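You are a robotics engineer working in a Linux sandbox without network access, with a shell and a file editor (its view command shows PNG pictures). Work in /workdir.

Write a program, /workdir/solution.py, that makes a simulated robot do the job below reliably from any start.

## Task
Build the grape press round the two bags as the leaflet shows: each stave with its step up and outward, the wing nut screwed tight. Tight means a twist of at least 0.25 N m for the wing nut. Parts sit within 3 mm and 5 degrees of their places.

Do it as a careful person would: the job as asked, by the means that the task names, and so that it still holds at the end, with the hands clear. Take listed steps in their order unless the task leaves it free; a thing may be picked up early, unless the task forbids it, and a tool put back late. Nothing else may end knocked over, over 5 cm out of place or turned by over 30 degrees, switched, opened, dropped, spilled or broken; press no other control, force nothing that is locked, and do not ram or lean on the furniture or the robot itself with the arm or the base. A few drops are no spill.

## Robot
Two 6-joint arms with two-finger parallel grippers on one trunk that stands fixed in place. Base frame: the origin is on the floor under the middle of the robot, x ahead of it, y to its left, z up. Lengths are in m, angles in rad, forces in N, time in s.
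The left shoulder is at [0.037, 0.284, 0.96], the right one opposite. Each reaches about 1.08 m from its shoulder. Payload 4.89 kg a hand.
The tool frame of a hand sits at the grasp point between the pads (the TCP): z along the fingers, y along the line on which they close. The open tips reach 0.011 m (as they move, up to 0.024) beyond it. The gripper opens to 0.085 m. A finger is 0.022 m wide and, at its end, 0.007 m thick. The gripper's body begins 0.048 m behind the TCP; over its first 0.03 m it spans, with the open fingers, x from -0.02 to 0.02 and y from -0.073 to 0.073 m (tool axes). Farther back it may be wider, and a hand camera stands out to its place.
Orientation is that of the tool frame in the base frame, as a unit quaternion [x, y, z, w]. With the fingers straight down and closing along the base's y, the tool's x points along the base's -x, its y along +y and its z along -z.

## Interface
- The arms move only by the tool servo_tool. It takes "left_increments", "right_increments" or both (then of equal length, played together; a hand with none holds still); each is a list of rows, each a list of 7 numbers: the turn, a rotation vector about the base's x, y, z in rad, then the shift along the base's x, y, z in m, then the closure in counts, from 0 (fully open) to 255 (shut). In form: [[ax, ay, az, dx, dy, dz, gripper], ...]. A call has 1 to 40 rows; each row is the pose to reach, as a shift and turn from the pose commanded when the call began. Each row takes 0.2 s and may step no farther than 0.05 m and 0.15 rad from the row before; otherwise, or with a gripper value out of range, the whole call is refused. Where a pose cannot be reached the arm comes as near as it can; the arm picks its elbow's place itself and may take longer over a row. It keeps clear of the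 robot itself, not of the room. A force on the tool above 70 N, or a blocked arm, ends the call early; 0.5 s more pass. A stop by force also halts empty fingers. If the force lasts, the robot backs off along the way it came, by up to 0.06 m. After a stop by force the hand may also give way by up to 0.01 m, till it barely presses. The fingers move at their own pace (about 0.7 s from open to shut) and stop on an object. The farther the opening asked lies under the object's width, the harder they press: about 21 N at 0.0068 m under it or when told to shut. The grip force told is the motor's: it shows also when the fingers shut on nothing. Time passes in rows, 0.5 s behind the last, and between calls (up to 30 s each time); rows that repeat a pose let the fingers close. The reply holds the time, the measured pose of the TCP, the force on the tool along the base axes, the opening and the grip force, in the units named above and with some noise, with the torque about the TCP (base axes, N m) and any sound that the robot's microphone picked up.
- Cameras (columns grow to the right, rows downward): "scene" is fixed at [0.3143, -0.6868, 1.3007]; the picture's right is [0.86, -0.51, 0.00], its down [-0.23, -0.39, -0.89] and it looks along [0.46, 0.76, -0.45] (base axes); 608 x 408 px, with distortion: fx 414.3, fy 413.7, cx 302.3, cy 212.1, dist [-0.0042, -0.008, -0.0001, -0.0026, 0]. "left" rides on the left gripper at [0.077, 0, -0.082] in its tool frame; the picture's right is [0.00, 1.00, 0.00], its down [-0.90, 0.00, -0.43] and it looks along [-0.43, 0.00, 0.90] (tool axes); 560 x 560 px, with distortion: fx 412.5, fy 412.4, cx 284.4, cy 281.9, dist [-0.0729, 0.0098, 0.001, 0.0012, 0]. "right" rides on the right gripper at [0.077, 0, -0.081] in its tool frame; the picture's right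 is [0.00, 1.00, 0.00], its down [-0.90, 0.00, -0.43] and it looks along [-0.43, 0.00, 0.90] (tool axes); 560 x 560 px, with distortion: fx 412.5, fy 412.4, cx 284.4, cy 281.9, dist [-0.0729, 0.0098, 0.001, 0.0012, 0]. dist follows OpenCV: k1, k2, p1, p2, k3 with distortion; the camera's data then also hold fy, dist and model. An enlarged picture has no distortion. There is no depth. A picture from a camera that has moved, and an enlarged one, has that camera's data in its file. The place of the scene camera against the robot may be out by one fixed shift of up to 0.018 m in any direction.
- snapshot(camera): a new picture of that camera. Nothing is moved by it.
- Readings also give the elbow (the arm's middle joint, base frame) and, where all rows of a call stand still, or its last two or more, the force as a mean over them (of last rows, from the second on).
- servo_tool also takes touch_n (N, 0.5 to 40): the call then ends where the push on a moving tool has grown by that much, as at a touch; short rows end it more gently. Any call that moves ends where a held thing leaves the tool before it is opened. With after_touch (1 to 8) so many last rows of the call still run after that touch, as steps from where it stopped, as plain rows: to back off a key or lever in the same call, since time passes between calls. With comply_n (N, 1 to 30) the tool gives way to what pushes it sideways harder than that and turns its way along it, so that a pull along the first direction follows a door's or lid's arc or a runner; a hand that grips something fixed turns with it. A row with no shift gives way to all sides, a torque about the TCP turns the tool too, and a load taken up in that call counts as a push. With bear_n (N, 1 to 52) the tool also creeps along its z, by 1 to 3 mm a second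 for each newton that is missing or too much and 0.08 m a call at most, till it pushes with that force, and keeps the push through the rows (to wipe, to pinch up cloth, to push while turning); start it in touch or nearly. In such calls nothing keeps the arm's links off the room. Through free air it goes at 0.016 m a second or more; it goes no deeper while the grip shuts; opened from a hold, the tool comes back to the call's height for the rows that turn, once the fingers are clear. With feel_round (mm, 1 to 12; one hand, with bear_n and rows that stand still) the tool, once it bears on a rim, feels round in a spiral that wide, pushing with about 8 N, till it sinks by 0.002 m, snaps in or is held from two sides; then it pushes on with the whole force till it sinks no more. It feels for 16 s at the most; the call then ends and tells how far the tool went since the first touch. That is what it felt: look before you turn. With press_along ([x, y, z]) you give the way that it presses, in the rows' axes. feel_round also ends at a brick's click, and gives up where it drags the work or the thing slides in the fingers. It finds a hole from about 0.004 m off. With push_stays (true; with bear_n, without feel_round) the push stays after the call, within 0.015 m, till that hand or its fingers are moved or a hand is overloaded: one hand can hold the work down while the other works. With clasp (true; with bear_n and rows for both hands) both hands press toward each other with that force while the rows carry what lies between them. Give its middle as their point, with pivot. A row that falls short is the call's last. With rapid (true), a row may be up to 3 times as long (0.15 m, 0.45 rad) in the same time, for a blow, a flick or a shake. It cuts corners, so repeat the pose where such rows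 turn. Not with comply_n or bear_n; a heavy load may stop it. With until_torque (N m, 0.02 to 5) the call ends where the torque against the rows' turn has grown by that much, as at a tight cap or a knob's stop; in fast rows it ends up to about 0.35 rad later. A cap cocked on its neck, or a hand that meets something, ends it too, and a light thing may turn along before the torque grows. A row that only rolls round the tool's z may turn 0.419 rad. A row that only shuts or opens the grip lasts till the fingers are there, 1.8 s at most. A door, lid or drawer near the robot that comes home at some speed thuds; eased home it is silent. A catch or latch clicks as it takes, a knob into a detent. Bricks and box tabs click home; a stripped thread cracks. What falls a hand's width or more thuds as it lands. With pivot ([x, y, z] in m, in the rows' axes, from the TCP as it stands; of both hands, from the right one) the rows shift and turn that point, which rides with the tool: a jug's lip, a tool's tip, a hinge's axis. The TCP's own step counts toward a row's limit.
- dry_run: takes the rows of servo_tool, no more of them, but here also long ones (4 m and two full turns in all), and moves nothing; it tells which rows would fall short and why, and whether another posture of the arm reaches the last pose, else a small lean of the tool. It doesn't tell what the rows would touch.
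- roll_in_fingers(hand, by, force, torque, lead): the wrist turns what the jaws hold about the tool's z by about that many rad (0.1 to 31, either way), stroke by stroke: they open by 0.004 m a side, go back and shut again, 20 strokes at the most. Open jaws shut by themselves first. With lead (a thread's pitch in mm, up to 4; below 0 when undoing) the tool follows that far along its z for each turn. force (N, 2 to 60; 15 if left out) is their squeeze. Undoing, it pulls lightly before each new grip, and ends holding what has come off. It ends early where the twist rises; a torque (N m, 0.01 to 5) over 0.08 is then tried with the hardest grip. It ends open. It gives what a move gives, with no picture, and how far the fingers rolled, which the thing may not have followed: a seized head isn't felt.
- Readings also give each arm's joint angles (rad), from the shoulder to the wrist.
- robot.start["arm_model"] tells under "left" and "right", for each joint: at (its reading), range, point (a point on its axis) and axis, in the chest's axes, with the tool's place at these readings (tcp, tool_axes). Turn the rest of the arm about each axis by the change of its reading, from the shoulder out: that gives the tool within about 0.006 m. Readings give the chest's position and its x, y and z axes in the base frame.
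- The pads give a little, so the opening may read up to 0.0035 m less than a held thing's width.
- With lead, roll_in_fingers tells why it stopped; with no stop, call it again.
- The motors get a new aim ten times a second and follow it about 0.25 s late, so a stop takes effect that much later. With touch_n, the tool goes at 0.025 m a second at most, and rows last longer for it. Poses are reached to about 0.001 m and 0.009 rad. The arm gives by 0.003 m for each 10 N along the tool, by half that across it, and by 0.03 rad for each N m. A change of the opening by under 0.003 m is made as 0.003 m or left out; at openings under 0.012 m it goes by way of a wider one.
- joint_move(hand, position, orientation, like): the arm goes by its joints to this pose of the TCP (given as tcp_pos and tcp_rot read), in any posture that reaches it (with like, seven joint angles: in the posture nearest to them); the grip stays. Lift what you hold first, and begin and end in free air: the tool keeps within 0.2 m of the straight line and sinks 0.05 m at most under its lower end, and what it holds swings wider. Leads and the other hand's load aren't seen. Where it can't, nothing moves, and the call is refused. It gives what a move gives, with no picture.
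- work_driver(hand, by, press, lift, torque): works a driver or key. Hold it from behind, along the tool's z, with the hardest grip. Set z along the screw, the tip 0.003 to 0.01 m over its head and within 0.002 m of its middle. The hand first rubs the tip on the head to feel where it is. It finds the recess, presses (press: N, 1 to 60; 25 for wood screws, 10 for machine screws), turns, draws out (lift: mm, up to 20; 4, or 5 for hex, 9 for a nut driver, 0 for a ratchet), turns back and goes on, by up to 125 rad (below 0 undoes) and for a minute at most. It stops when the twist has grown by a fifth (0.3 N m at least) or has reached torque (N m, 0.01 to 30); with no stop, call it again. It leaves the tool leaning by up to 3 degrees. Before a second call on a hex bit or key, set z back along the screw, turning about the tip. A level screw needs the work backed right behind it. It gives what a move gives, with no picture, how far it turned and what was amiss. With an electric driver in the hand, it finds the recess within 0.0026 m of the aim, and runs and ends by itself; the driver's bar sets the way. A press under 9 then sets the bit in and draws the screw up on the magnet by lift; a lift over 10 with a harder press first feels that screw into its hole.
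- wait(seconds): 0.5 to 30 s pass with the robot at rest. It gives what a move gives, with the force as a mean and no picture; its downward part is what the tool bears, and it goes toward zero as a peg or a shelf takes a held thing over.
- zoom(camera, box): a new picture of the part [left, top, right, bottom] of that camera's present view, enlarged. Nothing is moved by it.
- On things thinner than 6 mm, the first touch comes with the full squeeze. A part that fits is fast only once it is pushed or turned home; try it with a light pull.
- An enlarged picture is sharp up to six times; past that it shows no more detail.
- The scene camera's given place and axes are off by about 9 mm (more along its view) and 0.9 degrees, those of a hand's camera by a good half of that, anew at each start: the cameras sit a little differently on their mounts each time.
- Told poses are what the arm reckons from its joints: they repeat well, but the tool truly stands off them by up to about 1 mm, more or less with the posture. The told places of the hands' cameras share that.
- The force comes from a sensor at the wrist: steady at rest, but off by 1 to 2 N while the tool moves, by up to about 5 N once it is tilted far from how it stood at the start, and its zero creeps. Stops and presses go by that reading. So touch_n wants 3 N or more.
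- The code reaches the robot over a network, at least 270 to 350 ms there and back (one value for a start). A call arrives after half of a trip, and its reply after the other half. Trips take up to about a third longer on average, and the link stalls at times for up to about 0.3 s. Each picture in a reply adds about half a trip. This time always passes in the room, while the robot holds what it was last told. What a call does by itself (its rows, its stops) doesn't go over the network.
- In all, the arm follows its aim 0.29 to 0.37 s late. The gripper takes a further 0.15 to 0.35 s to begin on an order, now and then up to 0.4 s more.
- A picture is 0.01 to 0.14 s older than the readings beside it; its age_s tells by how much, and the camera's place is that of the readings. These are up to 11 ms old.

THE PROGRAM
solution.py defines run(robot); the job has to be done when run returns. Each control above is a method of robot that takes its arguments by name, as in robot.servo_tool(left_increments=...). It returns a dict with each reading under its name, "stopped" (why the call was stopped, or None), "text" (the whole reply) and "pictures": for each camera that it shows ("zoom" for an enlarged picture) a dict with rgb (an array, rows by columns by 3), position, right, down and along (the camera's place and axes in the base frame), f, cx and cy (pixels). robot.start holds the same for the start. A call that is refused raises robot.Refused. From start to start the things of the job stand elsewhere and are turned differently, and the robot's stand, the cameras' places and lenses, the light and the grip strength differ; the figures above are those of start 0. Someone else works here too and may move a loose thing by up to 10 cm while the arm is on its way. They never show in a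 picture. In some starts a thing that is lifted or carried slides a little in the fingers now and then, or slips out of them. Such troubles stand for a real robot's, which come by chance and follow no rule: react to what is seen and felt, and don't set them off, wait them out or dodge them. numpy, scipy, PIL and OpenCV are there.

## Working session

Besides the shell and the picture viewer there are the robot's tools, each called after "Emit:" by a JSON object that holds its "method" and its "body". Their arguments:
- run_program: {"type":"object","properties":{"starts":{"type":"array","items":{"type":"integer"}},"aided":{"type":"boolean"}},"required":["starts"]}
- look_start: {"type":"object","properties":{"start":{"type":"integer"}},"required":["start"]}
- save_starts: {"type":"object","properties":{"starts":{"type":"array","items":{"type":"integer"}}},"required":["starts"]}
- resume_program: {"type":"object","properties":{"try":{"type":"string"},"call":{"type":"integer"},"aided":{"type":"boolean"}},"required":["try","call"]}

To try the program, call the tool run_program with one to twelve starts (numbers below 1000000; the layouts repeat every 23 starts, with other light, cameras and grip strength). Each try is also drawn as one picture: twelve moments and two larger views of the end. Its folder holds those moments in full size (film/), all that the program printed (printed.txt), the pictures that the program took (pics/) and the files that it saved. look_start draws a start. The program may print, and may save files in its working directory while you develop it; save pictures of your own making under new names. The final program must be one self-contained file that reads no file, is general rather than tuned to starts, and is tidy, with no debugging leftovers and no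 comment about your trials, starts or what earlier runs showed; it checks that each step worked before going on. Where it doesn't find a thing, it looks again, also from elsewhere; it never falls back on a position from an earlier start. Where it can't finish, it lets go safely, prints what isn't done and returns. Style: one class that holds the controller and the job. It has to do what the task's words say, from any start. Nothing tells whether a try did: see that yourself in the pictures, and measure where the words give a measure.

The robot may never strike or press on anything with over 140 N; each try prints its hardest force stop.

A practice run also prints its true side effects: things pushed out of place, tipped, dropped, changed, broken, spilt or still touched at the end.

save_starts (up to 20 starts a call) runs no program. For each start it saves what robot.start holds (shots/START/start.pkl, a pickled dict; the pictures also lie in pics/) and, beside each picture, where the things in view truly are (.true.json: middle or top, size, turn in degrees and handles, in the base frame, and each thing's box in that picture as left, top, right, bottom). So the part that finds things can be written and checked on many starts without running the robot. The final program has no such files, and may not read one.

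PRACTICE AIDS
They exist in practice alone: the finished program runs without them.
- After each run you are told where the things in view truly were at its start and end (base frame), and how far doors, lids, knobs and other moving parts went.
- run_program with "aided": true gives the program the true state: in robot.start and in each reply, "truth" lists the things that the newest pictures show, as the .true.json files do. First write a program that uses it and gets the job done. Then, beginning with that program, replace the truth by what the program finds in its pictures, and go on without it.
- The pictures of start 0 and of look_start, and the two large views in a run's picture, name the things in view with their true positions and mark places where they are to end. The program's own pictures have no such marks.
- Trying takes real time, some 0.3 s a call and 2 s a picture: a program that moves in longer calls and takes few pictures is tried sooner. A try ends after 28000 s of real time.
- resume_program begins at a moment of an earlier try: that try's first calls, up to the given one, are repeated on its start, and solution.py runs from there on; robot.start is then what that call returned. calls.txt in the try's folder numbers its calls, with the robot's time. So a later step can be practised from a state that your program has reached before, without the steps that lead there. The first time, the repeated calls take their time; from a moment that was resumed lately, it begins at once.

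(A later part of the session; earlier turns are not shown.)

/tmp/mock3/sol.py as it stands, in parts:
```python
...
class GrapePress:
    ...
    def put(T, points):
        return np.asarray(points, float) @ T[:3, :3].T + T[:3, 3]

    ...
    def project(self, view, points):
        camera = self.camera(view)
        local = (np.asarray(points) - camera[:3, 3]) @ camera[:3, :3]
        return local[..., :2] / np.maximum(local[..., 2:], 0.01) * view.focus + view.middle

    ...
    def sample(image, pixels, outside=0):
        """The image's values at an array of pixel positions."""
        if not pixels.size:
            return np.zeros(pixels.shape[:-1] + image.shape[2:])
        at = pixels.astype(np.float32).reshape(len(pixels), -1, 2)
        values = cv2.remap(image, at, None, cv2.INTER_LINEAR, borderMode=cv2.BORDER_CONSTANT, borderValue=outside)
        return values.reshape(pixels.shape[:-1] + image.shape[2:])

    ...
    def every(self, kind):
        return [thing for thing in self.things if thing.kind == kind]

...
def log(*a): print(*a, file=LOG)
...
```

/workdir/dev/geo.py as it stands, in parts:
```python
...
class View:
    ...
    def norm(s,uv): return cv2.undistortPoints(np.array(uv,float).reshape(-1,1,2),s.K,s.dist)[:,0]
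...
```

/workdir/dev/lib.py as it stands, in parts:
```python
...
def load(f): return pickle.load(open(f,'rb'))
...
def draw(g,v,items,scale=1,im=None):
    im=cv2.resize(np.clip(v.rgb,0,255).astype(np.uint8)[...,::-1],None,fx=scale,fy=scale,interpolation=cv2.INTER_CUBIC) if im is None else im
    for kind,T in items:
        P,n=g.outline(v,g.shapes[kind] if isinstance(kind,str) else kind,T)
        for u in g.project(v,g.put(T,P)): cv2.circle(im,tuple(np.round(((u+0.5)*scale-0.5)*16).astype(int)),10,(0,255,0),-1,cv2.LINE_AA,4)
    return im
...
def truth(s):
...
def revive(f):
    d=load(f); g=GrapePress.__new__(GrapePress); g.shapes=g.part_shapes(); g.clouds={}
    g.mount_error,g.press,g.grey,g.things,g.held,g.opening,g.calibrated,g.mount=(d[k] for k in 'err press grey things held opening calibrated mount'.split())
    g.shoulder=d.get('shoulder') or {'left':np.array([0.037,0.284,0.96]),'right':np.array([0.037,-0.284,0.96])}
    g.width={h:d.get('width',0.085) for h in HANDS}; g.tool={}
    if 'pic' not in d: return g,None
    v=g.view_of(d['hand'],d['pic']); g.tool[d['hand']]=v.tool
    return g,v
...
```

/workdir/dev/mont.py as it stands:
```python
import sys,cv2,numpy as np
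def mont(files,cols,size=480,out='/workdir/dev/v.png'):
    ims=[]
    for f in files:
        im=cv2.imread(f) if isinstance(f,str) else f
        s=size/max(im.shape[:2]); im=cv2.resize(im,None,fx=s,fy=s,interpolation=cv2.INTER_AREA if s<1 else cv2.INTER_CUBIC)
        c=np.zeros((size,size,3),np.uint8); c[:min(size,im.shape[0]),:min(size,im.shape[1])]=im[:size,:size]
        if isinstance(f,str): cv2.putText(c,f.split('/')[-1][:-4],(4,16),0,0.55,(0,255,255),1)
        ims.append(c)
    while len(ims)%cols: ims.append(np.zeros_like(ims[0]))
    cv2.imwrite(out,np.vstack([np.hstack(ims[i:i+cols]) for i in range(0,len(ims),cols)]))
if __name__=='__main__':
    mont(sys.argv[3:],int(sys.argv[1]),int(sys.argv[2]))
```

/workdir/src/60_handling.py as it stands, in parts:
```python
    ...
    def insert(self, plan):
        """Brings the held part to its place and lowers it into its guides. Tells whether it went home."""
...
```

```bash
cd /workdir; f(){ sed -e 's/stopped in row \([0-9]*\).*as was asked.*/TOUCH r\1/' -e "s/{'touch_n': \([0-9]*\)}/t\1/" -e "s/{'rapid': True}/R/" "$@" | cut -c1-190; }; declare -f f > dev/f.sh; f runs/012_start1/log.txt | sed -n '14,60p'; f runs/012_start7/log.txt | sed -n '14,60p'
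```

```text
TAKE #18 bag [ 832. -105.] right cost 6.7 bite [ 29. -24.  56.] lean 7 slant 0 to d[ 0.  0. 34.] r[0. 0. 0.]
  #19 33.5s r R z109.7 miss [ 0.1  0.3 -0.5] [ 0.2 -0.  -0.1] F [-0.3  0.1 -0.8] T [-1. -4. -1.] w59.1 
  #19 33.5s l R z360.1 miss [-0.8 -0.9  0.1] [-0.1  0.3  0. ] F [-0.2  0.1 -0.8] T [-1. -3.  1.] w85.1 
  #21 37.1s r t6 z67.8 miss [ 0.  -0.1 -0.1] [ 0.1  0.1 -0. ] F [ 0.   0.2 -0.3] T [-3.  1.  0.] w59.1 
  #22 39.5s r  z68.0  F [ 0.   0.  -0.1] T [-1.  8. -2.] w39.6 
  #23 41.4s r  z97.9 miss [ 0.2  0.2 -0.1] [ 0.1  0.  -0. ] F [-0.7  0.3 -2.6] T [ -3. -14.  -2.] w39.6 
  took True moved d[-0.2  2.2 -0. ] r[-0.  0.  1.] support 0.71
  #24 44.8s r R z262.6 miss [-0.1 -0.1 -0.4] [0.1 0.1 0. ] F [-0.4 -0.1 -1.9] T [-3. -6.  0.] w39.6 
  held v25 d[-1.1 -0.2 -0.6] r[0.1 1.5 0.4] origin [ 0.6 -0.1 -1.1] support 0.64
  #26 52.3s r t6 z125.9 miss [ 0.5 -0.4 -0.1] [ 0.1 -0.1 -0.3] F [-0.4 -0.2 -1.1] T [-4. -5.  2.] w39.6 
  held v27 d[-0.4 -0.1  0. ] r[0.2 0.6 0.2] origin [ 0.3 -0.2 -0.2] support 0.65
  press v27 d[-0.2 -0.1  0. ] r[ 0. -0. -0.]
  #28 55.1s r t8 z121.0 miss [ 0.6 -0.6 21.4] [ 0.1 -0.1  0.1] F [-0.4  0.6  0.8] T [-3. -1.  0.] w39.6 TOUCH r7
  #29 56.6s r t25 z126.1 miss [ 0.1 -0.2  0. ] [-0.3  0.3  0.2] F [-0.7  0.  -1.5] T [ -5. -10.  -1.] w39.6 
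  held v30 d[-0.1 -0.1 -0.1] r[0.4 0.2 0.1] origin [ 0.1 -0.4 -0.4] support 0.66
  press v30 d[-0.1 -0.2 -0. ] r[ 0. -0. -0.]
  #31 59.7s r t8 z120.6 miss [ 0.3 -0.6 21.1] [ 0.4 -0.1  0. ] F [-0.5  0.6  0.1] T [ 8. -7.  1.] w39.6 TOUCH r8
  #32 61.2s r t25 z126.0 miss [-0.2 -0.   0. ] [-0.2 -0.4 -0. ] F [-0.4 -0.2 -1.9] T [-2. -5. -1.] w39.6 
  held v33 d[ 0.1 -0.  -0.1] r[0.4 0.  0. ] origin [ 0.1 -0.4 -0.3] support 0.64
  press v33 d[-0.1 -0.2  0. ] r[ 0.  0. -0.]
  #34 64.0s r t8 z122.7 miss [ 1.8 -1.1 23.4] [-0.1 -0.1  0.1] F [-0.4  0.6  1.5] T [ -8. -10.   0.] w39.6 TOUCH r7
  #35 65.4s r t25 z125.7 miss [ 0.6  0.2 -0.1] [-0.3  0.2 -0.5] F [ 0.1  0.3 -1.4] T [-9.  4.  0.] w39.6 
  held v36 d[ 0.  -0.  -0.2] r[0.2 0.1 0. ] origin [ 0.1 -0.3 -0.3] support 0.63
  press v36 d[ 0.1 -0.2  0. ] r[ 0. -0. -0.]
  #37 68.3s r t8 z121.3 miss [-0.6 -1.  22.1] [ 0.1 -0.1  0.1] F [-0.7 -0.6  1.6] T [  4. -10.   0.] w39.6 TOUCH r7
  #38 69.7s r t25 z125.1 miss [-1.  -0.1 -0.6] [ 0.  -0.   0.1] F [-0.3 -0.4 -1.6] T [ 0. -4. -2.] w39.6 
  held v39 d[-0.1 -0.   0.1] r[ 0.1  0.1 -0. ] origin [ 0.  -0.2  0. ] support 0.65
  press v39 d[-0.1 -0.3 -0. ] r[ 0. -0. -0.]
  #40 72.5s r t8 z122.8 miss [ 1.   0.1 23.5] [0.2 0.  0.1] F [-0.7 -0.3  1. ] T [ 2. -2.  2.] w39.6 TOUCH r7
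  #41 74.0s r t25 z125.4 miss [ 0.3  0.6 -0.4] [ 0.   0.2 -0.3] F [-0.5  0.1 -1.7] T [-7. -6. -1.] w39.6 
  held v42 d[ 0. -0. -0.] r[0.1 0.  0. ] origin [ 0.1 -0.1 -0.1] support 0.62
  press v42 d[ 0.1 -0.3 -0. ] r[ 0. -0. -0.]
  #43 76.9s r t8 z121.6 miss [ 0.2 -1.6 22.4] [ 0.  -0.   0.1] F [-0.9  0.4  1. ] T [ -5. -13.   1.] w39.6 TOUCH r7
  #44 78.3s r t25 z125.7 miss [-0.2 -0.9 -0. ] [ 0.  -0.   0.1] F [-0.7 -0.4 -1.6] T [ 1. -9. -1.] w39.6 
TAKE #18 bag [ 905. -405.] right cost 6.9 bite [ 29. -22.  56.] lean 7 slant 0 to d[ 0.  0. 34.] r[0. 0. 0.]
  #19 33.3s r R z109.7 miss [-0.1 -0.  -0.4] [ 0.1 -0.1 -0. ] F [ 0.6 -0.2 -0.2] T [4. 7. 2.] w60.3 
  #19 33.3s l R z360.0 miss [ 0.6 -0.7  0. ] [ 0.1 -0.1 -0.2] F [ 0.2  0.1 -0.1] T [-1.  3.  1.] w85.3 
  #21 36.7s r t6 z68.3 miss [ 0.5 -0.5  0.5] [ 0.1 -0.   0.2] F [0.7 0.3 0.3] T [-4.  8.  1.] w60.3 
  #22 39.2s r  z68.5  F [-0.4 -0.8  0. ] T [ 5. -9. -1.] w40.5 
  #23 41.1s r  z98.1 miss [ 0.3  0.  -0.4] [0.1 0.5 0. ] F [ 0.2 -0.1 -2.8] T [ 1. -1.  1.] w40.5 
  took True moved d[-0.8  0.8 -0. ] r[-0.   0.   0.9] support 0.59
  #24 45.1s r R z263.5 miss [-0.1  0.1 -0. ] [-0.4 -0.1 -0.3] F [ 0.4 -0.7 -1.8] T [6. 3. 1.] w40.5 
  held v25 d[-0.1 -0.2 -0.4] r[0.5 1.3 0.9] origin [ 1.7 -0.5 -1.1] support 0.55
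  #26 52.5s r t6 z126.4 miss [ 1.3  0.4 -0.2] [0.  0.  0.4] F [ 0.5  0.5 -1.8] T [-13.   4.   1.] w40.5 
  held v27 d[-0.1 -0.1 -0.3] r[0.3 0.1 0.3] origin [ 0.2 -0.3 -0.5] support 0.58
  press v27 d[-0.1  0.5 -0. ] r[-0.  0. -0.]
  #28 55.9s r t8 z102.9 miss [ 1.  -0.5  3. ] [0.7 0.3 0.1] F [ 0.6 -2.7  2.7] T [23. 13.  3.] w40.5 
  #29 59.0s r  z146.0 miss [-0.8  0.1 -1.9] [-0.7 -0.4  0.1] F [ 0.1  0.1 -0.3] T [-1.  0. -3.] w44.4 
  press v30 d[-0.3  0.5 -0. ] r[-0.  0.  0.]
  seated 0.69 d[ 0.2 -0.7  0.2] r[ 0.  -0.1  0.9]
TAKE #30 bag [ 978. -215.] right cost 6.1 bite [29. 22. 56.] lean 7 slant -0 to d[ 0.  0. 34.] r[  0.   0. 180.]
  #31 63.8s r R z121.4 miss [0.6 0.1 0.2] [-0.3  0.2  0.1] F [0.7 0.3 0.3] T [-4.  8. -1.] w59.6 
  #33 67.7s r t6 z68.0 miss [0.7 0.4 0.2] [ 0.2  0.  -0.1] F [0.3 0.1 0.6] T [-4.  5.  2.] w59.6 
  #34 70.0s r  z68.1  F [0.7 0.3 0.5] T [-1. 11.  3.] w40.0 
  #35 71.8s r  z98.2 miss [-0.2 -0.3  0.1] [ 0. -0.  0.] F [ 0.  -0.1 -2.6] T [-2.  1. -1.] w40.0 
  took True moved d[-1.   1.3 -0. ] r[-0.   0.  -0.4] support 0.79
  #36 75.0s r R z263.0 miss [-0.3 -0.2 -0.1] [ 0.1 -0.2  0.2] F [ 1.  -0.2 -1.6] T [-4. 13.  0.] w40.0 
  held v37 d[ 0.7 -0.1  3.1] r[ 0.4 -3.5 -0.9] origin [-3.2 -0.3  1.8] support 0.81
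  #38 82.4s r t6 z130.7 miss [ 1.1 -0.   0.9] [ 0.  -0.3 -0.2] F [ 0.3 -0.7 -1.9] T [ 4.  6. -1.] w40.0 
  held v39 d[0.7 0.  0.5] r[ 0.1 -1.  -0. ] origin [-0.3 -0.   0.1] support 0.81
  press v39 d[ 0.   0.2 -0. ] r[ 0.  0. -0.]
  #40 85.8s r t8 z120.0 miss [ 0.3 -0.4 16.2] [ 0.4  0.1 -0.3] F [ 1.4  0.9 -1.4] T [11. -8. -1.] w40.0 TOUCH r9
  #41 87.4s r t25 z130.6 miss [-0.  -0.7  0.3] [-0.  -0.2  0.4] F [-0.1 -0.3 -2.2] T [-5. -2. -4.] w40.0 
  held v42 d[0.3 0.1 0.5] r[-0.1  0.5  0.3] origin [0.9 0.1 0.7] support 0.82
  press v42 d[-0.   0.2 -0. ] r[0. 0. 0.]
  #43 89.8s r t8 z125.9 miss [ 0.6 -0.9 21.6] [-0.3  0.3 -0. ] F [ 0.4 -2.2 -3.1] T [ 4. 16. -5.] w40.0 TOUCH r5
  #44 91.2s r t25 z129.8 miss [ 0.1  0.2 -1. ] [ 0.4 -0.2 -0.4] F [ 1.  -4.7 -4.8] T [ 13.  17. -13.] w40.0 
  held v45 d[-0.   0.  -0.1] r[0.  0.1 0.1] origin [ 0.1 -0.  -0.1] support 0.82
  press v45 d[ 0.   0.2 -0. ] r[ 0.  0. -0.]
  #46 93.7s r t8 z127.4 miss [-1.  -0.4 23.2] [-0.2 -0.3  0.4] F [-0.6 -3.7 -3.3] T [13.  4. -9.] w40.0 TOUCH r6
  #47 95.3s r t25 z130.4 miss [-1.9  0.3 -0.3] [ 0.2 -0.1  0.1] F [-5.1 -6.3 -3.9] T [ 27. -14. -11.] w40.0 
  held v48 d[0.1 0.  0.1] r[ 0.1 -0.2  0.1] origin [-0.  -0.1  0. ] support 0.81
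  press v48 d[-0.   0.2 -0. ] r[0. 0. 0.]
  #49 97.4s r t8 z130.7 miss [ 1.8 -0.4 26.3] [ 0.3 -0.3 -0.2] F [-0.6 -5.7 -1.4] T [ 25.  -4. -14.] w40.0 TOUCH r4
  #50 99.0s r t25 z131.8 miss [ 1.9 -0.4  0.9] [ 0.4  0.2 -0.1] F [-0.3 -7.6 -1. ] T [ 33.   3. -20.] w40.0 
  held v51 d[ 0.1 -0.   0. ] r[-0.1 -0.1 -0.1] origin [-0.   0.1  0. ] support 0.83
  press v51 d[ 0.1  0.2 -0. ] r[0. 0. 0.]
  #52 101.3s r t8 z129.5 miss [ 0.3 -1.  25.1] [-0.3 -0.1  0. ] F [-1.3 -5.  -3.4] T [ 21.   1. -11.] w40.0 TOUCH r4
  #53 102.9s r t25 z132.1 miss [-0.2 -0.6  1.2] [ 0.  -0.1  0. ] F [ 0.6 -6.9 -2. ] T [ 28.   7. -20.] w40.0 
  held v54 d[-0.1 -0.   0. ] r[0.1 0.1 0.1] origin [ 0.  -0.1  0. ] support 0.82
  press v54 d[-0.   0.2 -0. ] r[ 0.  0. -0.]
```

```bash
cd /workdir; rm -f dev/v.png; python3 - <<'E'
import sys; sys.path.insert(0,'dev')
from lib import *
from mont import mont
ims=[]
for s,n in ((1,20),(1,25),(1,30),(7,32),(7,37),(7,45)):
    g,v=revive(f'runs/012_start{s}/v%03d.pkl'%n); h=v.hand
    if g.held[h]: T=v.tool@g.held[h].seat
    else: T=min((t.pose for t in g.every('bag') if not t.placed),key=lambda T:norm(T[:2,3]-v.tool[:2,3]))
    ims.append(draw(g,v,[('bag',T)],1.5)[100:740,100:740])
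mont(ims,3,620)
E
```

```text
(no output)
```

View /workdir/dev/v.png

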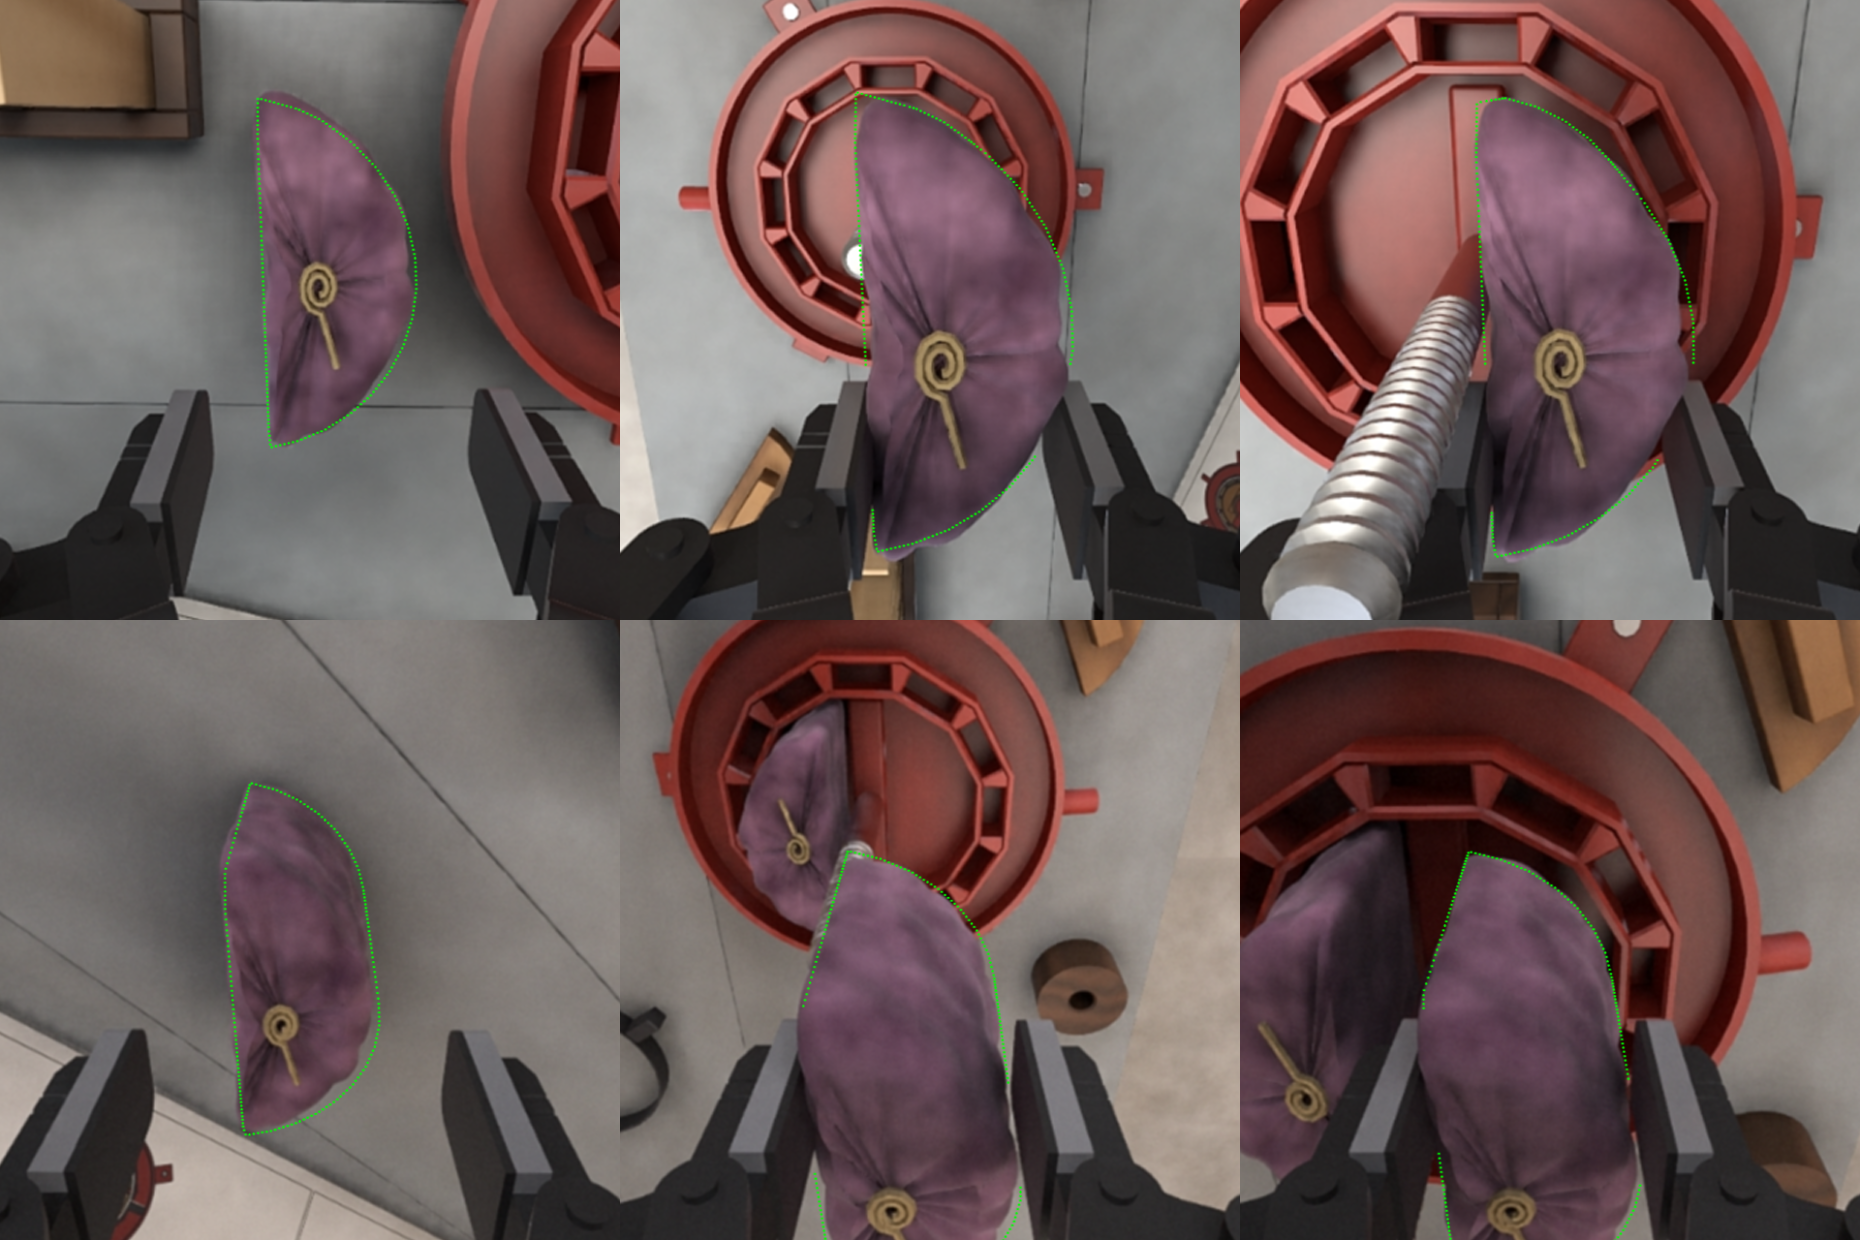

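```bash
cd /workdir; python3 - <<'E'
import json
for t in json.load(open('shots/1/pics/000_scene.true.json'))['things'][:1]: print(t)
E
. dev/f.sh; for s in 0 1 2 3 4 5 6 7 8 10 14 19; do echo "== $s"; f runs/012_start$s/log.txt | awk '/TAKE/{b=($3=="bag"); if(b){printf "\n%s %s %s %s %s %s | ", $7,$10,$11,$12,$13,$14; sub(/.*lean/,"lean"); sub(/to d.*/,""); printf "%s",$0; n=0}} b&&/held v/&&n<2{n++; sub(/ *held v[0-9]*/,""); sub(/origin.*support/,""); printf " %s;",$0} b&&/ t8 /{sub(/\] \[.*/,""); sub(/.*miss \[ *[-0-9.]+ +[-0-9.]+ +/,""); printf " <%s>",$0}' | tr -s ' '; echo; done | grep -v '^$'
```

```text
{'name': 'grape bag', 'centre': [0.83, -0.075, 0.774], 'size': [0.099, 0.041, 0.068], 'yaw': 2.0, 'tilt': 0, 'foot_top_z': [0.74, 0.808], 'box': [328, 226, 364, 248]}
== 0
cost [29. 24. 56.] lean 10 | lean 10 slant 7 d[-0.3 -0.3 1.5] r[ 6.3 -2.7 -0.5] 0.79; d[ 0.5 -0. 0.4] r[-0.2 -0.5 -0.1] 0.73; <0.9>
right bite [29. 24. 56.] lean | lean 7 slant -0 d[-0.3 -0.6 2.7] r[ 0.4 -1.9 1.3] 0.73; d[-0.1 0.2 -0.3] r[0.4 0.4 0.3] 0.73; <17.4> <17.9> <18.2> <15.1> <18.3> <14.7>
== 1
right bite [ 29. -24. 56.] | lean 7 slant 0 d[-1.1 -0.2 -0.6] r[0.1 1.5 0.4] 0.64; d[-0.4 -0.1 0. ] r[0.2 0.6 0.2] 0.65; <21.4> <21.1> <23.4> <22.1> <23.5> <22.4>
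== 2
right bite [ 29. -24. 56.] | lean 7 slant 0 d[-0.5 0.4 2.1] r[ 0.1 0.2 -0.1] 0.61; d[-0.1 0.1 0.1] r[-0.3 -0. 0.1] 0.70; <0.5>
cost [29. 24. 56.] lean 23 | lean 23 slant -0 
cost [29. 24. 56.] lean 16 | lean 16 slant 7 
cost [29. 24. 56.] lean 16 | lean 16 slant 7 d[-0.1 0.4 0.2] r[-3.8 -1.1 0.3] 0.56; d[ 0.1 -0. 0.6] r[-2.4 1.2 0.4] 0.51; <24.7> <24.5> <25. > <24.8> <24.5> <24.6>
== 3
cost [ 29. -24. 56.] lean | lean 7 slant -0 d[-0.4 -0.1 2.4] r[-0.9 -2.5 0.4] 0.73; d[ 0.3 -0. 0.3] r[-0.2 -0.4 0. ] 0.74; <18.4> <18.4> <19. > <18. > <2.8>
cost [29. 24. 56.] lean 14 | lean 14 slant -0 d[ 0.1 -0.2 4. ] r[ 0. -4.3 -0.2] 0.81; d[ 0.4 -0.1 0.7] r[-0.2 -0.8 -0.1] 0.81; <15.5> <15.2> <16.9> <14.9> <14.8> <14.5>
== 4
right bite [ 29. -24. 56.] | lean 7 slant 0 d[-0.2 -0.3 1.2] r[-0.6 -1.2 0.3] 0.69; d[ 0.5 -0.2 0.4] r[-0.2 -0.6 -0.2] 0.74; <2.1>
right bite [29. 22. 56.] lean | lean 7 slant -0 d[ 0.2 -1.1 2.1] r[-0. -2. -0.3] 0.81; d[ 0.4 -0.1 0.7] r[-0.4 -1.1 -0.2] 0.82; <17.1> <16. > <15.5> <14. > <15.8> <13.8>
== 5
right bite [ 29. -24. 56.] | lean 18 slant -0 d[-0.3 0.6 2.1] r[-0.8 -1.6 0.5] 0.79; d[0.6 0. 0.9] r[-0.2 -1.1 0.1] 0.81; <18.1> <18.2> <18. > <16.6> <16.3> <17.9>
== 6
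cost [ 29. -24. 56.] lean | lean 7 slant 0 d[0.6 0. 1.8] r[-0.6 -1.8 0.6] 0.66; d[0. 0.2 1.9] r[-0.4 -1.6 -0. ] 0.76; <2.3>
right bite [ 29. -24. 56.] | lean 10 slant -7 
cost [ 29. -24. 56.] lean | lean 23 slant 0 d[-1. 1.3 1.6] r[-0.7 -1. 0.8] 0.75; d[0.1 0.1 0.9] r[ 0. -0.7 0.4] 0.76; <19.2> <19.2> <18.7> <18.2> <18. > <18.3>
== 7
right bite [ 29. -22. 56.] | lean 7 slant 0 d[-0.1 -0.2 -0.4] r[0.5 1.3 0.9] 0.55; d[-0.1 -0.1 -0.3] r[0.3 0.1 0.3] 0.58; <3. >
right bite [29. 22. 56.] lean | lean 7 slant -0 d[ 0.7 -0.1 3.1] r[ 0.4 -3.5 -0.9] 0.81; d[0.7 0. 0.5] r[ 0.1 -1. -0. ] 0.81; <16.2> <21.6> <23.2> <26.3> <25.1> <26.6>
== 8
cost [29. -0. 56.] lean 14 | lean 14 slant -0 d[ 0.3 -0.1 1.9] r[-0.2 -2.8 -0.7] 0.75; d[ 0.1 0.2 -0.1] r[ 0.2 -0. -0.2] 0.74; <2.4>
right bite [ 29. -24. 56.] | lean 7 slant 0 
right bite [ 29. -24. 56.] | lean 7 slant -0 d[-1.2 -0.1 1.3] r[ 0. -0. 0.1] 0.74; d[-0.2 -0.1 0.5] r[0.1 0.5 0. ] 0.71; <0.5>
cost [29. 24. 56.] lean 31 | lean 31 slant -14 d[-0.5 0.4 1.4] r[-7.8 0.7 -0.3] 0.51; d[-0.3 0.2 0.3] r[ 0.1 -0.7 -0. ] 0.56; <11.7> <27.2> <3.1>
== 10
right bite [ 29. -24. 56.] | lean 14 slant -0 d[ 0.4 -0.2 1. ] r[-0.9 -1.1 0.2] 0.76; d[ 0.6 -0. 0.4] r[-0.1 -0.9 -0.1] 0.73; <19.4> <19.3> <20. > <17.4> <17.2> <18.8>
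== 14
right bite [ 29. -24. 56.] | lean 14 slant -0 d[0.8 0.6 1.4] r[-0.7 -1.9 0.3] 0.64; d[0.9 0.1 1.8] r[-0.3 -2.7 0.1] 0.76; <16.2> <14.9> <16.7> <14.7> <14. > <15.9>
== 19
cost [ 29. -24. 56.] lean | lean 7 slant 0 d[-0.1 0.5 2.6] r[-0.6 -2.4 0.3] 0.69; d[0.3 0.1 1.2] r[-0.2 -1.2 -0. ] 0.69; <16.7> <16.2> <17.3> <15.3> <15.2> <16.4>
```

```bash
cd /workdir; . dev/f.sh; f runs/012_start8/log.txt | grep -A12 'TAKE.*stave' | grep 'TAKE\|held\| t8 \|seated' | tr -s ' ' | cut -c1-130 | tail -32;  f runs/012_start8/log.txt | tail -22 | tr -s ' ' | grep -v press | cut -c1-130
```

```text
TAKE #95 stave [ 839. -166.] right cost 2.6 bite [-2. 0. 94.] lean 4 slant 0 to d[ 52.8 -30.5 34. ] r[ 0. 0. -30.]
 held v102 d[-0.7 -0.3 0.3] r[-0.1 -0.2 -0.1] origin [-1. -0.1 0.3] support 0.99
 held v104 d[-0.1 0. 0.1] r[ 0.1 -0.1 0.2] origin [-0.2 -0.1 0.1] support 0.98
 #105 233.9s r t8 z144.6 miss [-0.2 0.8 1.4] [-0. -0.2 -0. ] F [-0.3 0.5 1.4] T [-6. -4. 0.] w5.9 
TAKE #107 stave [781. 184.] left cost 1.8 bite [-2. 0. 94.] lean 4 slant 0 to d[61. 0. 34.] r[0. 0. 0.]
 held v114 d[-0.1 -0. 0.6] r[-0. -0.5 0. ] origin [-0.9 0.1 0.6] support 0.94
 held v116 d[-0.2 0.1 0.1] r[0.1 0.1 0. ] origin [ 0. -0. 0.1] support 0.98
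 #117 262.4s l t8 z144.3 miss [0.2 0.6 1.4] [-0.2 -0.2 0.1] F [-0.4 0.9 1.5] T [-9. 0. 3.] w5.9 
TAKE #119 stave [780. 221.] left cost 1.5 bite [-2. 0. 94.] lean 4 slant 0 to d[52.8 30.5 34. ] r[ 0. 0. 30.]
 held v126 d[-0.5 0.1 0.6] r[ 0.1 -0.5 0.1] origin [-1.4 0. 0.7] support 0.98
 held v128 d[-0.1 -0.1 0.1] r[-0.1 0.2 -0. ] origin [0.1 0. 0. ] support 0.99
 #129 290.2s l t8 z145.3 miss [0.4 0.3 1.3] [-0. -0.3 -0.2] F [-0.7 0.2 1.5] T [ 1. -7. 4.] w5.9 
TAKE #131 stave [780. 257.] left cost 1.5 bite [-2. -0. 94.] lean 4 slant 0 to d[30.5 52.8 34. ] r[ 0. 0. 60.]
 held v138 d[-0.5 0.1 0.7] r[ 0.3 -0.4 0. ] origin [-1.1 -0.3 0.8] support 0.91
 held v140 d[0. 0. 0.1] r[-0.2 0.1 0. ] origin [0.2 0.3 0.1] support 0.98
 #141 317.6s l t8 z145.2 miss [-0. 0.2 1.4] [ 0.2 -0.2 -0.5] F [-1. 0.1 3.1] T [ 1. -3. 1.] w5.9 
TAKE #143 stave [781. 293.] left cost 1.6 bite [-2. 0. 94.] lean 4 slant 0 to d[ 0. 61. 34.] r[ 0. 0. 90.]
 held v150 d[-0.1 0.1 0.5] r[ 0.1 -0.5 0.1] origin [-0.9 -0.1 0.6] support 0.91
 held v152 d[-0.2 -0. 0.1] r[-0.1 0.1 0. ] origin [0. 0.2 0.1] support 0.98
 #153 345.6s l t8 z144.4 miss [-0.1 -0.3 1.2] [-0.1 0. 0.2] F [-0.2 0.3 0.9] T [-4. -2. 2.] w5.9 TOUCH r10
TAKE #155 stave [781. 329.] left cost 1.4 bite [-2. 0. 94.] lean 4 slant 0 to d[-30.5 52.8 34. ] r[ 0. 0. 120.]
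 held v162 d[-0.5 -0. 0.6] r[ 0.1 -0.4 -0. ] origin [-1.1 -0.1 0.7] support 0.96
 held v164 d[-0.2 0.1 0.2] r[0. 0.2 0. ] origin [0. 0.1 0.2] support 0.99
 #165 373.1s l t8 z144.8 miss [ 0.4 -0.1 1. ] [-0. 0.2 0.1] F [0.1 0.7 3.7] T [-4. 8. 0.] w5.9 
TAKE #167 stave [781. 365.] left cost 1.5 bite [-2. -0. 94.] lean 4 slant 0 to d[-52.8 30.5 34. ] r[ 0. 0. 150.]
 held v174 d[-0.2 0.1 0.9] r[-0. -0.4 0. ] origin [-0.8 0.2 0.9] support 0.97
 held v176 d[-0.2 0.1 0.2] r[0.2 0.1 0. ] origin [-0. -0.2 0.2] support 0.99
 #177 400.9s l t8 z144.9 miss [ 0.2 -0.3 0.9] [-0.1 -0.1 0.2] F [-0.4 -0.4 1.2] T [ 8. -2. 2.] w5.9 
TAKE #179 stave [ 841. -202.] right cost 1.9 bite [-2. 0. 94.] lean 4 slant 0 to d[-61. 0. 34.] r[ 0. 0. 180.]
 held v186 d[ 0. -0.1 2.1] r[0.1 0. 0.3] origin [ 0.1 -0.3 2.1] support 0.99
 held v188 d[-0. -0.2 -0.1] r[-0. -0.9 0.1] origin [-1.5 -0.2 -0.2] support 0.89
 #189 428.7s r t8 z166.3 miss [-0.7 -0.2 22. ] [-0.2 0.3 0.1] F [-0.5 -0.2 0.7] T [ 9. -11. -2.] w5.9 TOUCH r8
 #189 428.7s r t8 z166.3 miss [-0.7 -0.2 22. ] [-0.2 0.3 0.1] F [-0.5 -0.2 0.7] T [ 9. -11. -2.] w5.9 TOUCH r8
 #190 430.2s r t25 z171.0 miss [-0.3 0.1 0.2] [ 0. -0.1 -0.3] F [0.2 0. 0. ] T [ 0. 2. -3.] w5.9 
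 held v191 d[ 0. -0. 0.1] r[ 0.1 -0.3 0. ] origin [-0.5 -0.2 0.1] support 0.89
 #192 433.1s r t8 z166.0 miss [-0.6 -0.1 21.6] [-0.3 0.1 0.2] F [-0.1 0.6 1.2] T [-1. -4. 0.] w5.9 TOUCH r7
 #193 434.5s r t25 z170.7 miss [ 0.1 0.3 -0.2] [-0.1 -0.3 -0.3] F [ 0.1 -0.5 -0.6] T [ 5. 1. -1.] w5.9 
 held v194 d[-0. -0. -0.1] r[-0.1 -0.5 0. ] origin [-0.8 0.1 -0.2] support 0.94
 #195 437.8s r t8 z165.9 miss [-2.3 -0.4 21.7] [0. 0. 0.2] F [ 0.2 -0.3 0.7] T [ 8. 0. -1.] w5.9 TOUCH r8
 #196 439.4s r t25 z170.5 miss [ 0. -0.1 -0.2] [-0.1 -0. -0.2] F [-0.6 0. -0.3] T [ 1. -7. -1.] w5.9 
 held v197 d[-0. -0. 0.] r[ 0. -0.4 0. ] origin [-0.6 -0.1 -0. ] support 1.00
 #198 442.3s r t8 z165.9 miss [-0.1 0.2 21.6] [0. 0.3 0.2] F [-0.5 -0.6 1.1] T [11. 1. 0.] w5.9 TOUCH r7
 #199 443.7s r t25 z170.6 miss [ 0. 0. -0.2] [-0.1 -0.3 0.2] F [-0.2 -0.5 -0.1] T [ 5. -2. -1.] w5.9 
 held v200 d[ 0.1 0. -0.1] r[-0. 0.1 -0.1] origin [ 0.2 0.1 -0. ] support 0.97
 #201 446.8s r t8 z165.6 miss [-0.3 -1.4 21.4] [ 0.2 0.2 -0.3] F [-1. 0.1 1.1] T [ 5. -16. -1.] w5.9 TOUCH r8
 #202 448.2s r t25 z170.5 miss [-0.2 0.1 -0.2] [-0.4 0. 0.2] F [ 0. -0.6 0. ] T [ 8. 0. -1.] w5.9 
 held v203 d[-0. 0. -0.1] r[ 0.1 -0.1 0. ] origin [-0.3 -0.2 -0.1] support 1.00
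 #204 451.4s r t8 z165.6 miss [-0.8 1.2 21.5] [-0. 0.4 -0.3] F [-0.4 -0.2 1.3] T [ 4. -9. -1.] w5.9 TOUCH r8
 #205 452.9s r t25 z170.4 miss [ 0.1 -0. -0.2] [-0.2 -0.2 -0.2] F [-0.3 -0.5 -0.3] T [ 7. -3. -3.] w5.9 
```

```bash
cd /workdir; rm -f dev/v.png; python3 - <<'E'
import sys; sys.path.insert(0,'dev')
from lib import *
from mont import mont
ims=[]
for s,n,m in ((8,176,178),(8,186,188),(8,188,191),(8,203,203)):
    g,v=revive(f'runs/012_start{s}/v%03d.pkl'%n); h=v.hand
    g2,_=revive(f'runs/012_start{s}/v%03d.pkl'%m); seat=(g2.held[h] or g.held[h]).seat
    ims.append(draw(g,v,[('stave',v.tool@seat),([p for p in g.shapes['press'][1:2]],g.press[h])],2.5)[150:1150,200:1200])
mont(ims,2,800)
E
```

```text
Traceback (most recent call last):
  File "<stdin>", line 7, in <module>
  File "/workdir/dev/lib.py", line 39, in revive
    d=load(f); g=GrapePress.__new__(GrapePress); g.shapes=g.part_shapes(); g.clouds={}
  File "/workdir/dev/lib.py", line 5, in load
    def load(f): return pickle.load(open(f,'rb'))
                                    ~~~~^^^^^^^^
FileNotFoundError: [Errno 2] No such file or directory: 'runs/012_start8/v178.pkl'
```

View /workdir/dev/v.png

```text
The path /workdir/dev/v.png does not exist. Please provide a valid path.
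```

```bash
cd /workdir; rm -f dev/v.png; python3 - <<'E'
import sys; sys.path.insert(0,'dev')
from lib import *
from mont import mont
ims=[]
for s,n,m in ((8,176,176),(8,186,188),(8,188,191),(8,203,203)):
    g,v=revive(f'runs/012_start{s}/v%03d.pkl'%n); h=v.hand
    g2,_=revive(f'runs/012_start{s}/v%03d.pkl'%m); seat=(g2.held[h] or g.held[h]).seat
    ims.append(draw(g,v,[('stave',v.tool@seat),([p for p in g.shapes['press'][1:2]],g.press[h])],2.5)[150:1150,200:1200])
mont(ims,2,800)
E
```

```text
(no output)
```

View /workdir/dev/v.png

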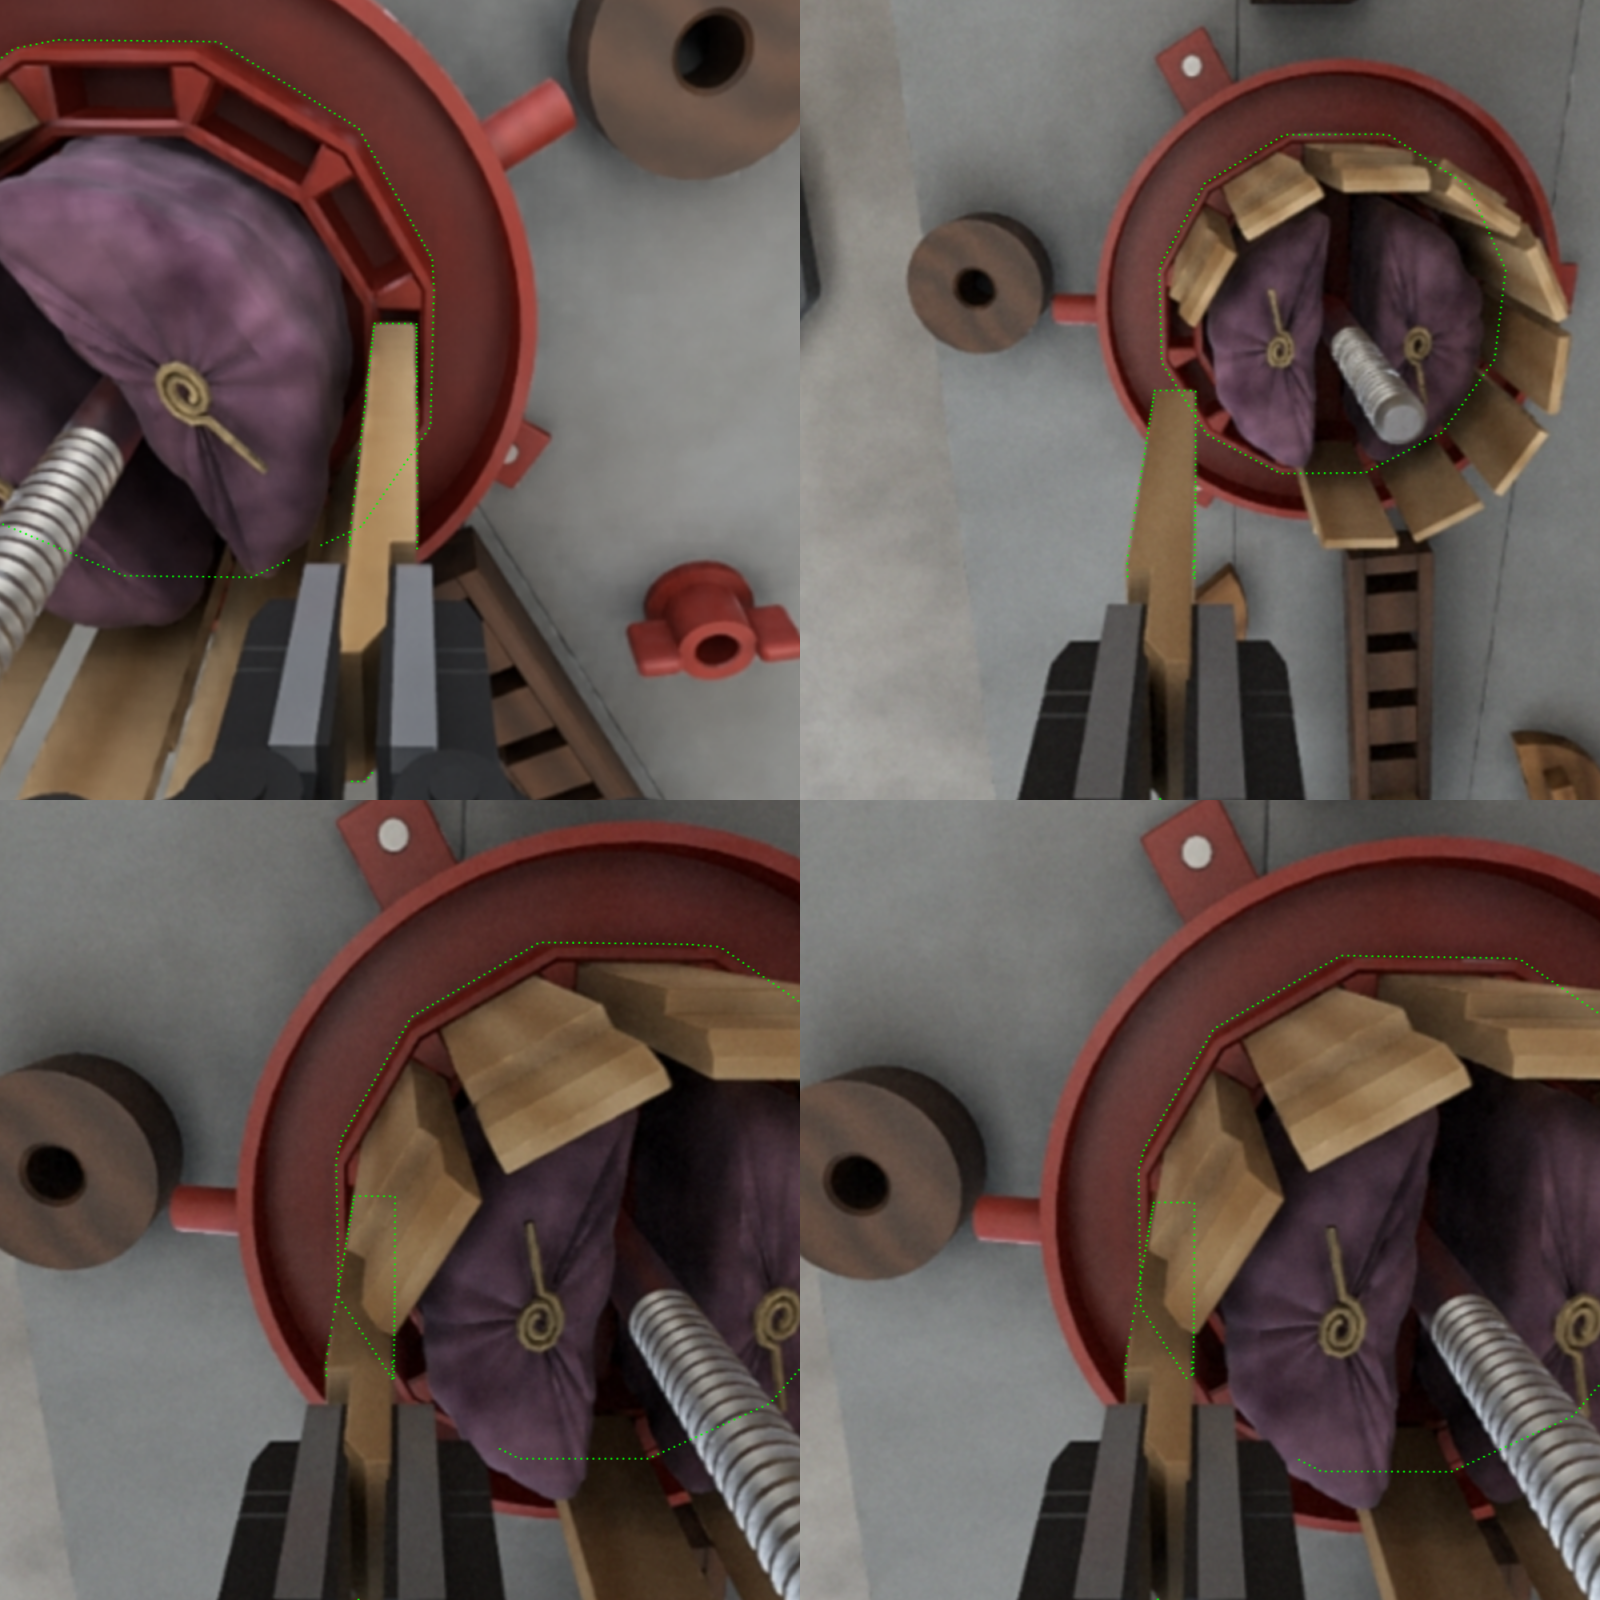

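```bash
cd /workdir; rm -f dev/v.png; python3 - <<'E'
import sys,re; sys.path.insert(0,'dev')
from lib import *
from mont import mont
ims=[]
for s in (0,1,2,3,4,5,6,7,8,10,14,19):
    L=open(f'runs/012_start{s}/log.txt').read(); bags=[T for k,T in truth(s) if k=='bag']
    for m in re.finditer(r'TAKE #(\d+) bag \[ *(\d+)\. +(-?\d+)\.',L):
        f=f'runs/012_start{s}/v%03d.pkl'%(int(m.group(1))+2)
        if not os.path.exists(f): continue
        g,v=revive(f); p=np.array([int(m.group(2)),int(m.group(3))])/1000
        k=int(np.argmin([norm(T[:2,3]-p) for T in bags])); T=bags[k]
        if norm(T[:2,3]-p)>0.01: continue
        x,y=np.meshgrid(np.arange(0,0.06,0.00025),np.arange(-0.058,0.058,0.00025))
        im=g.sample(v.rgb,g.project(v,g.put(T,np.dstack([x,y,x*0+0.067]))))
        im=np.clip(im/g.grey[v.hand]*170,0,255).astype(np.uint8)[...,::-1].copy()
        pts=np.array([(50*np.cos(a),50*np.sin(a)) for a in np.linspace(-1.39,1.39,30)]); cv2.polylines(im,[np.int32((pts+(0,58))*4)],True,(0,255,0),1)
        cv2.putText(im,'%d/%d'%(s,k),(2,14),0,0.5,(0,255,255),1); ims.append(im)
ims=ims[:21]+[ims[0]*0]*(21-len(ims))
cv2.imwrite('dev/v.png',np.vstack([np.hstack(ims[i:i+7]) for i in (0,7,14)]))
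E
```

```text
(no output)
```

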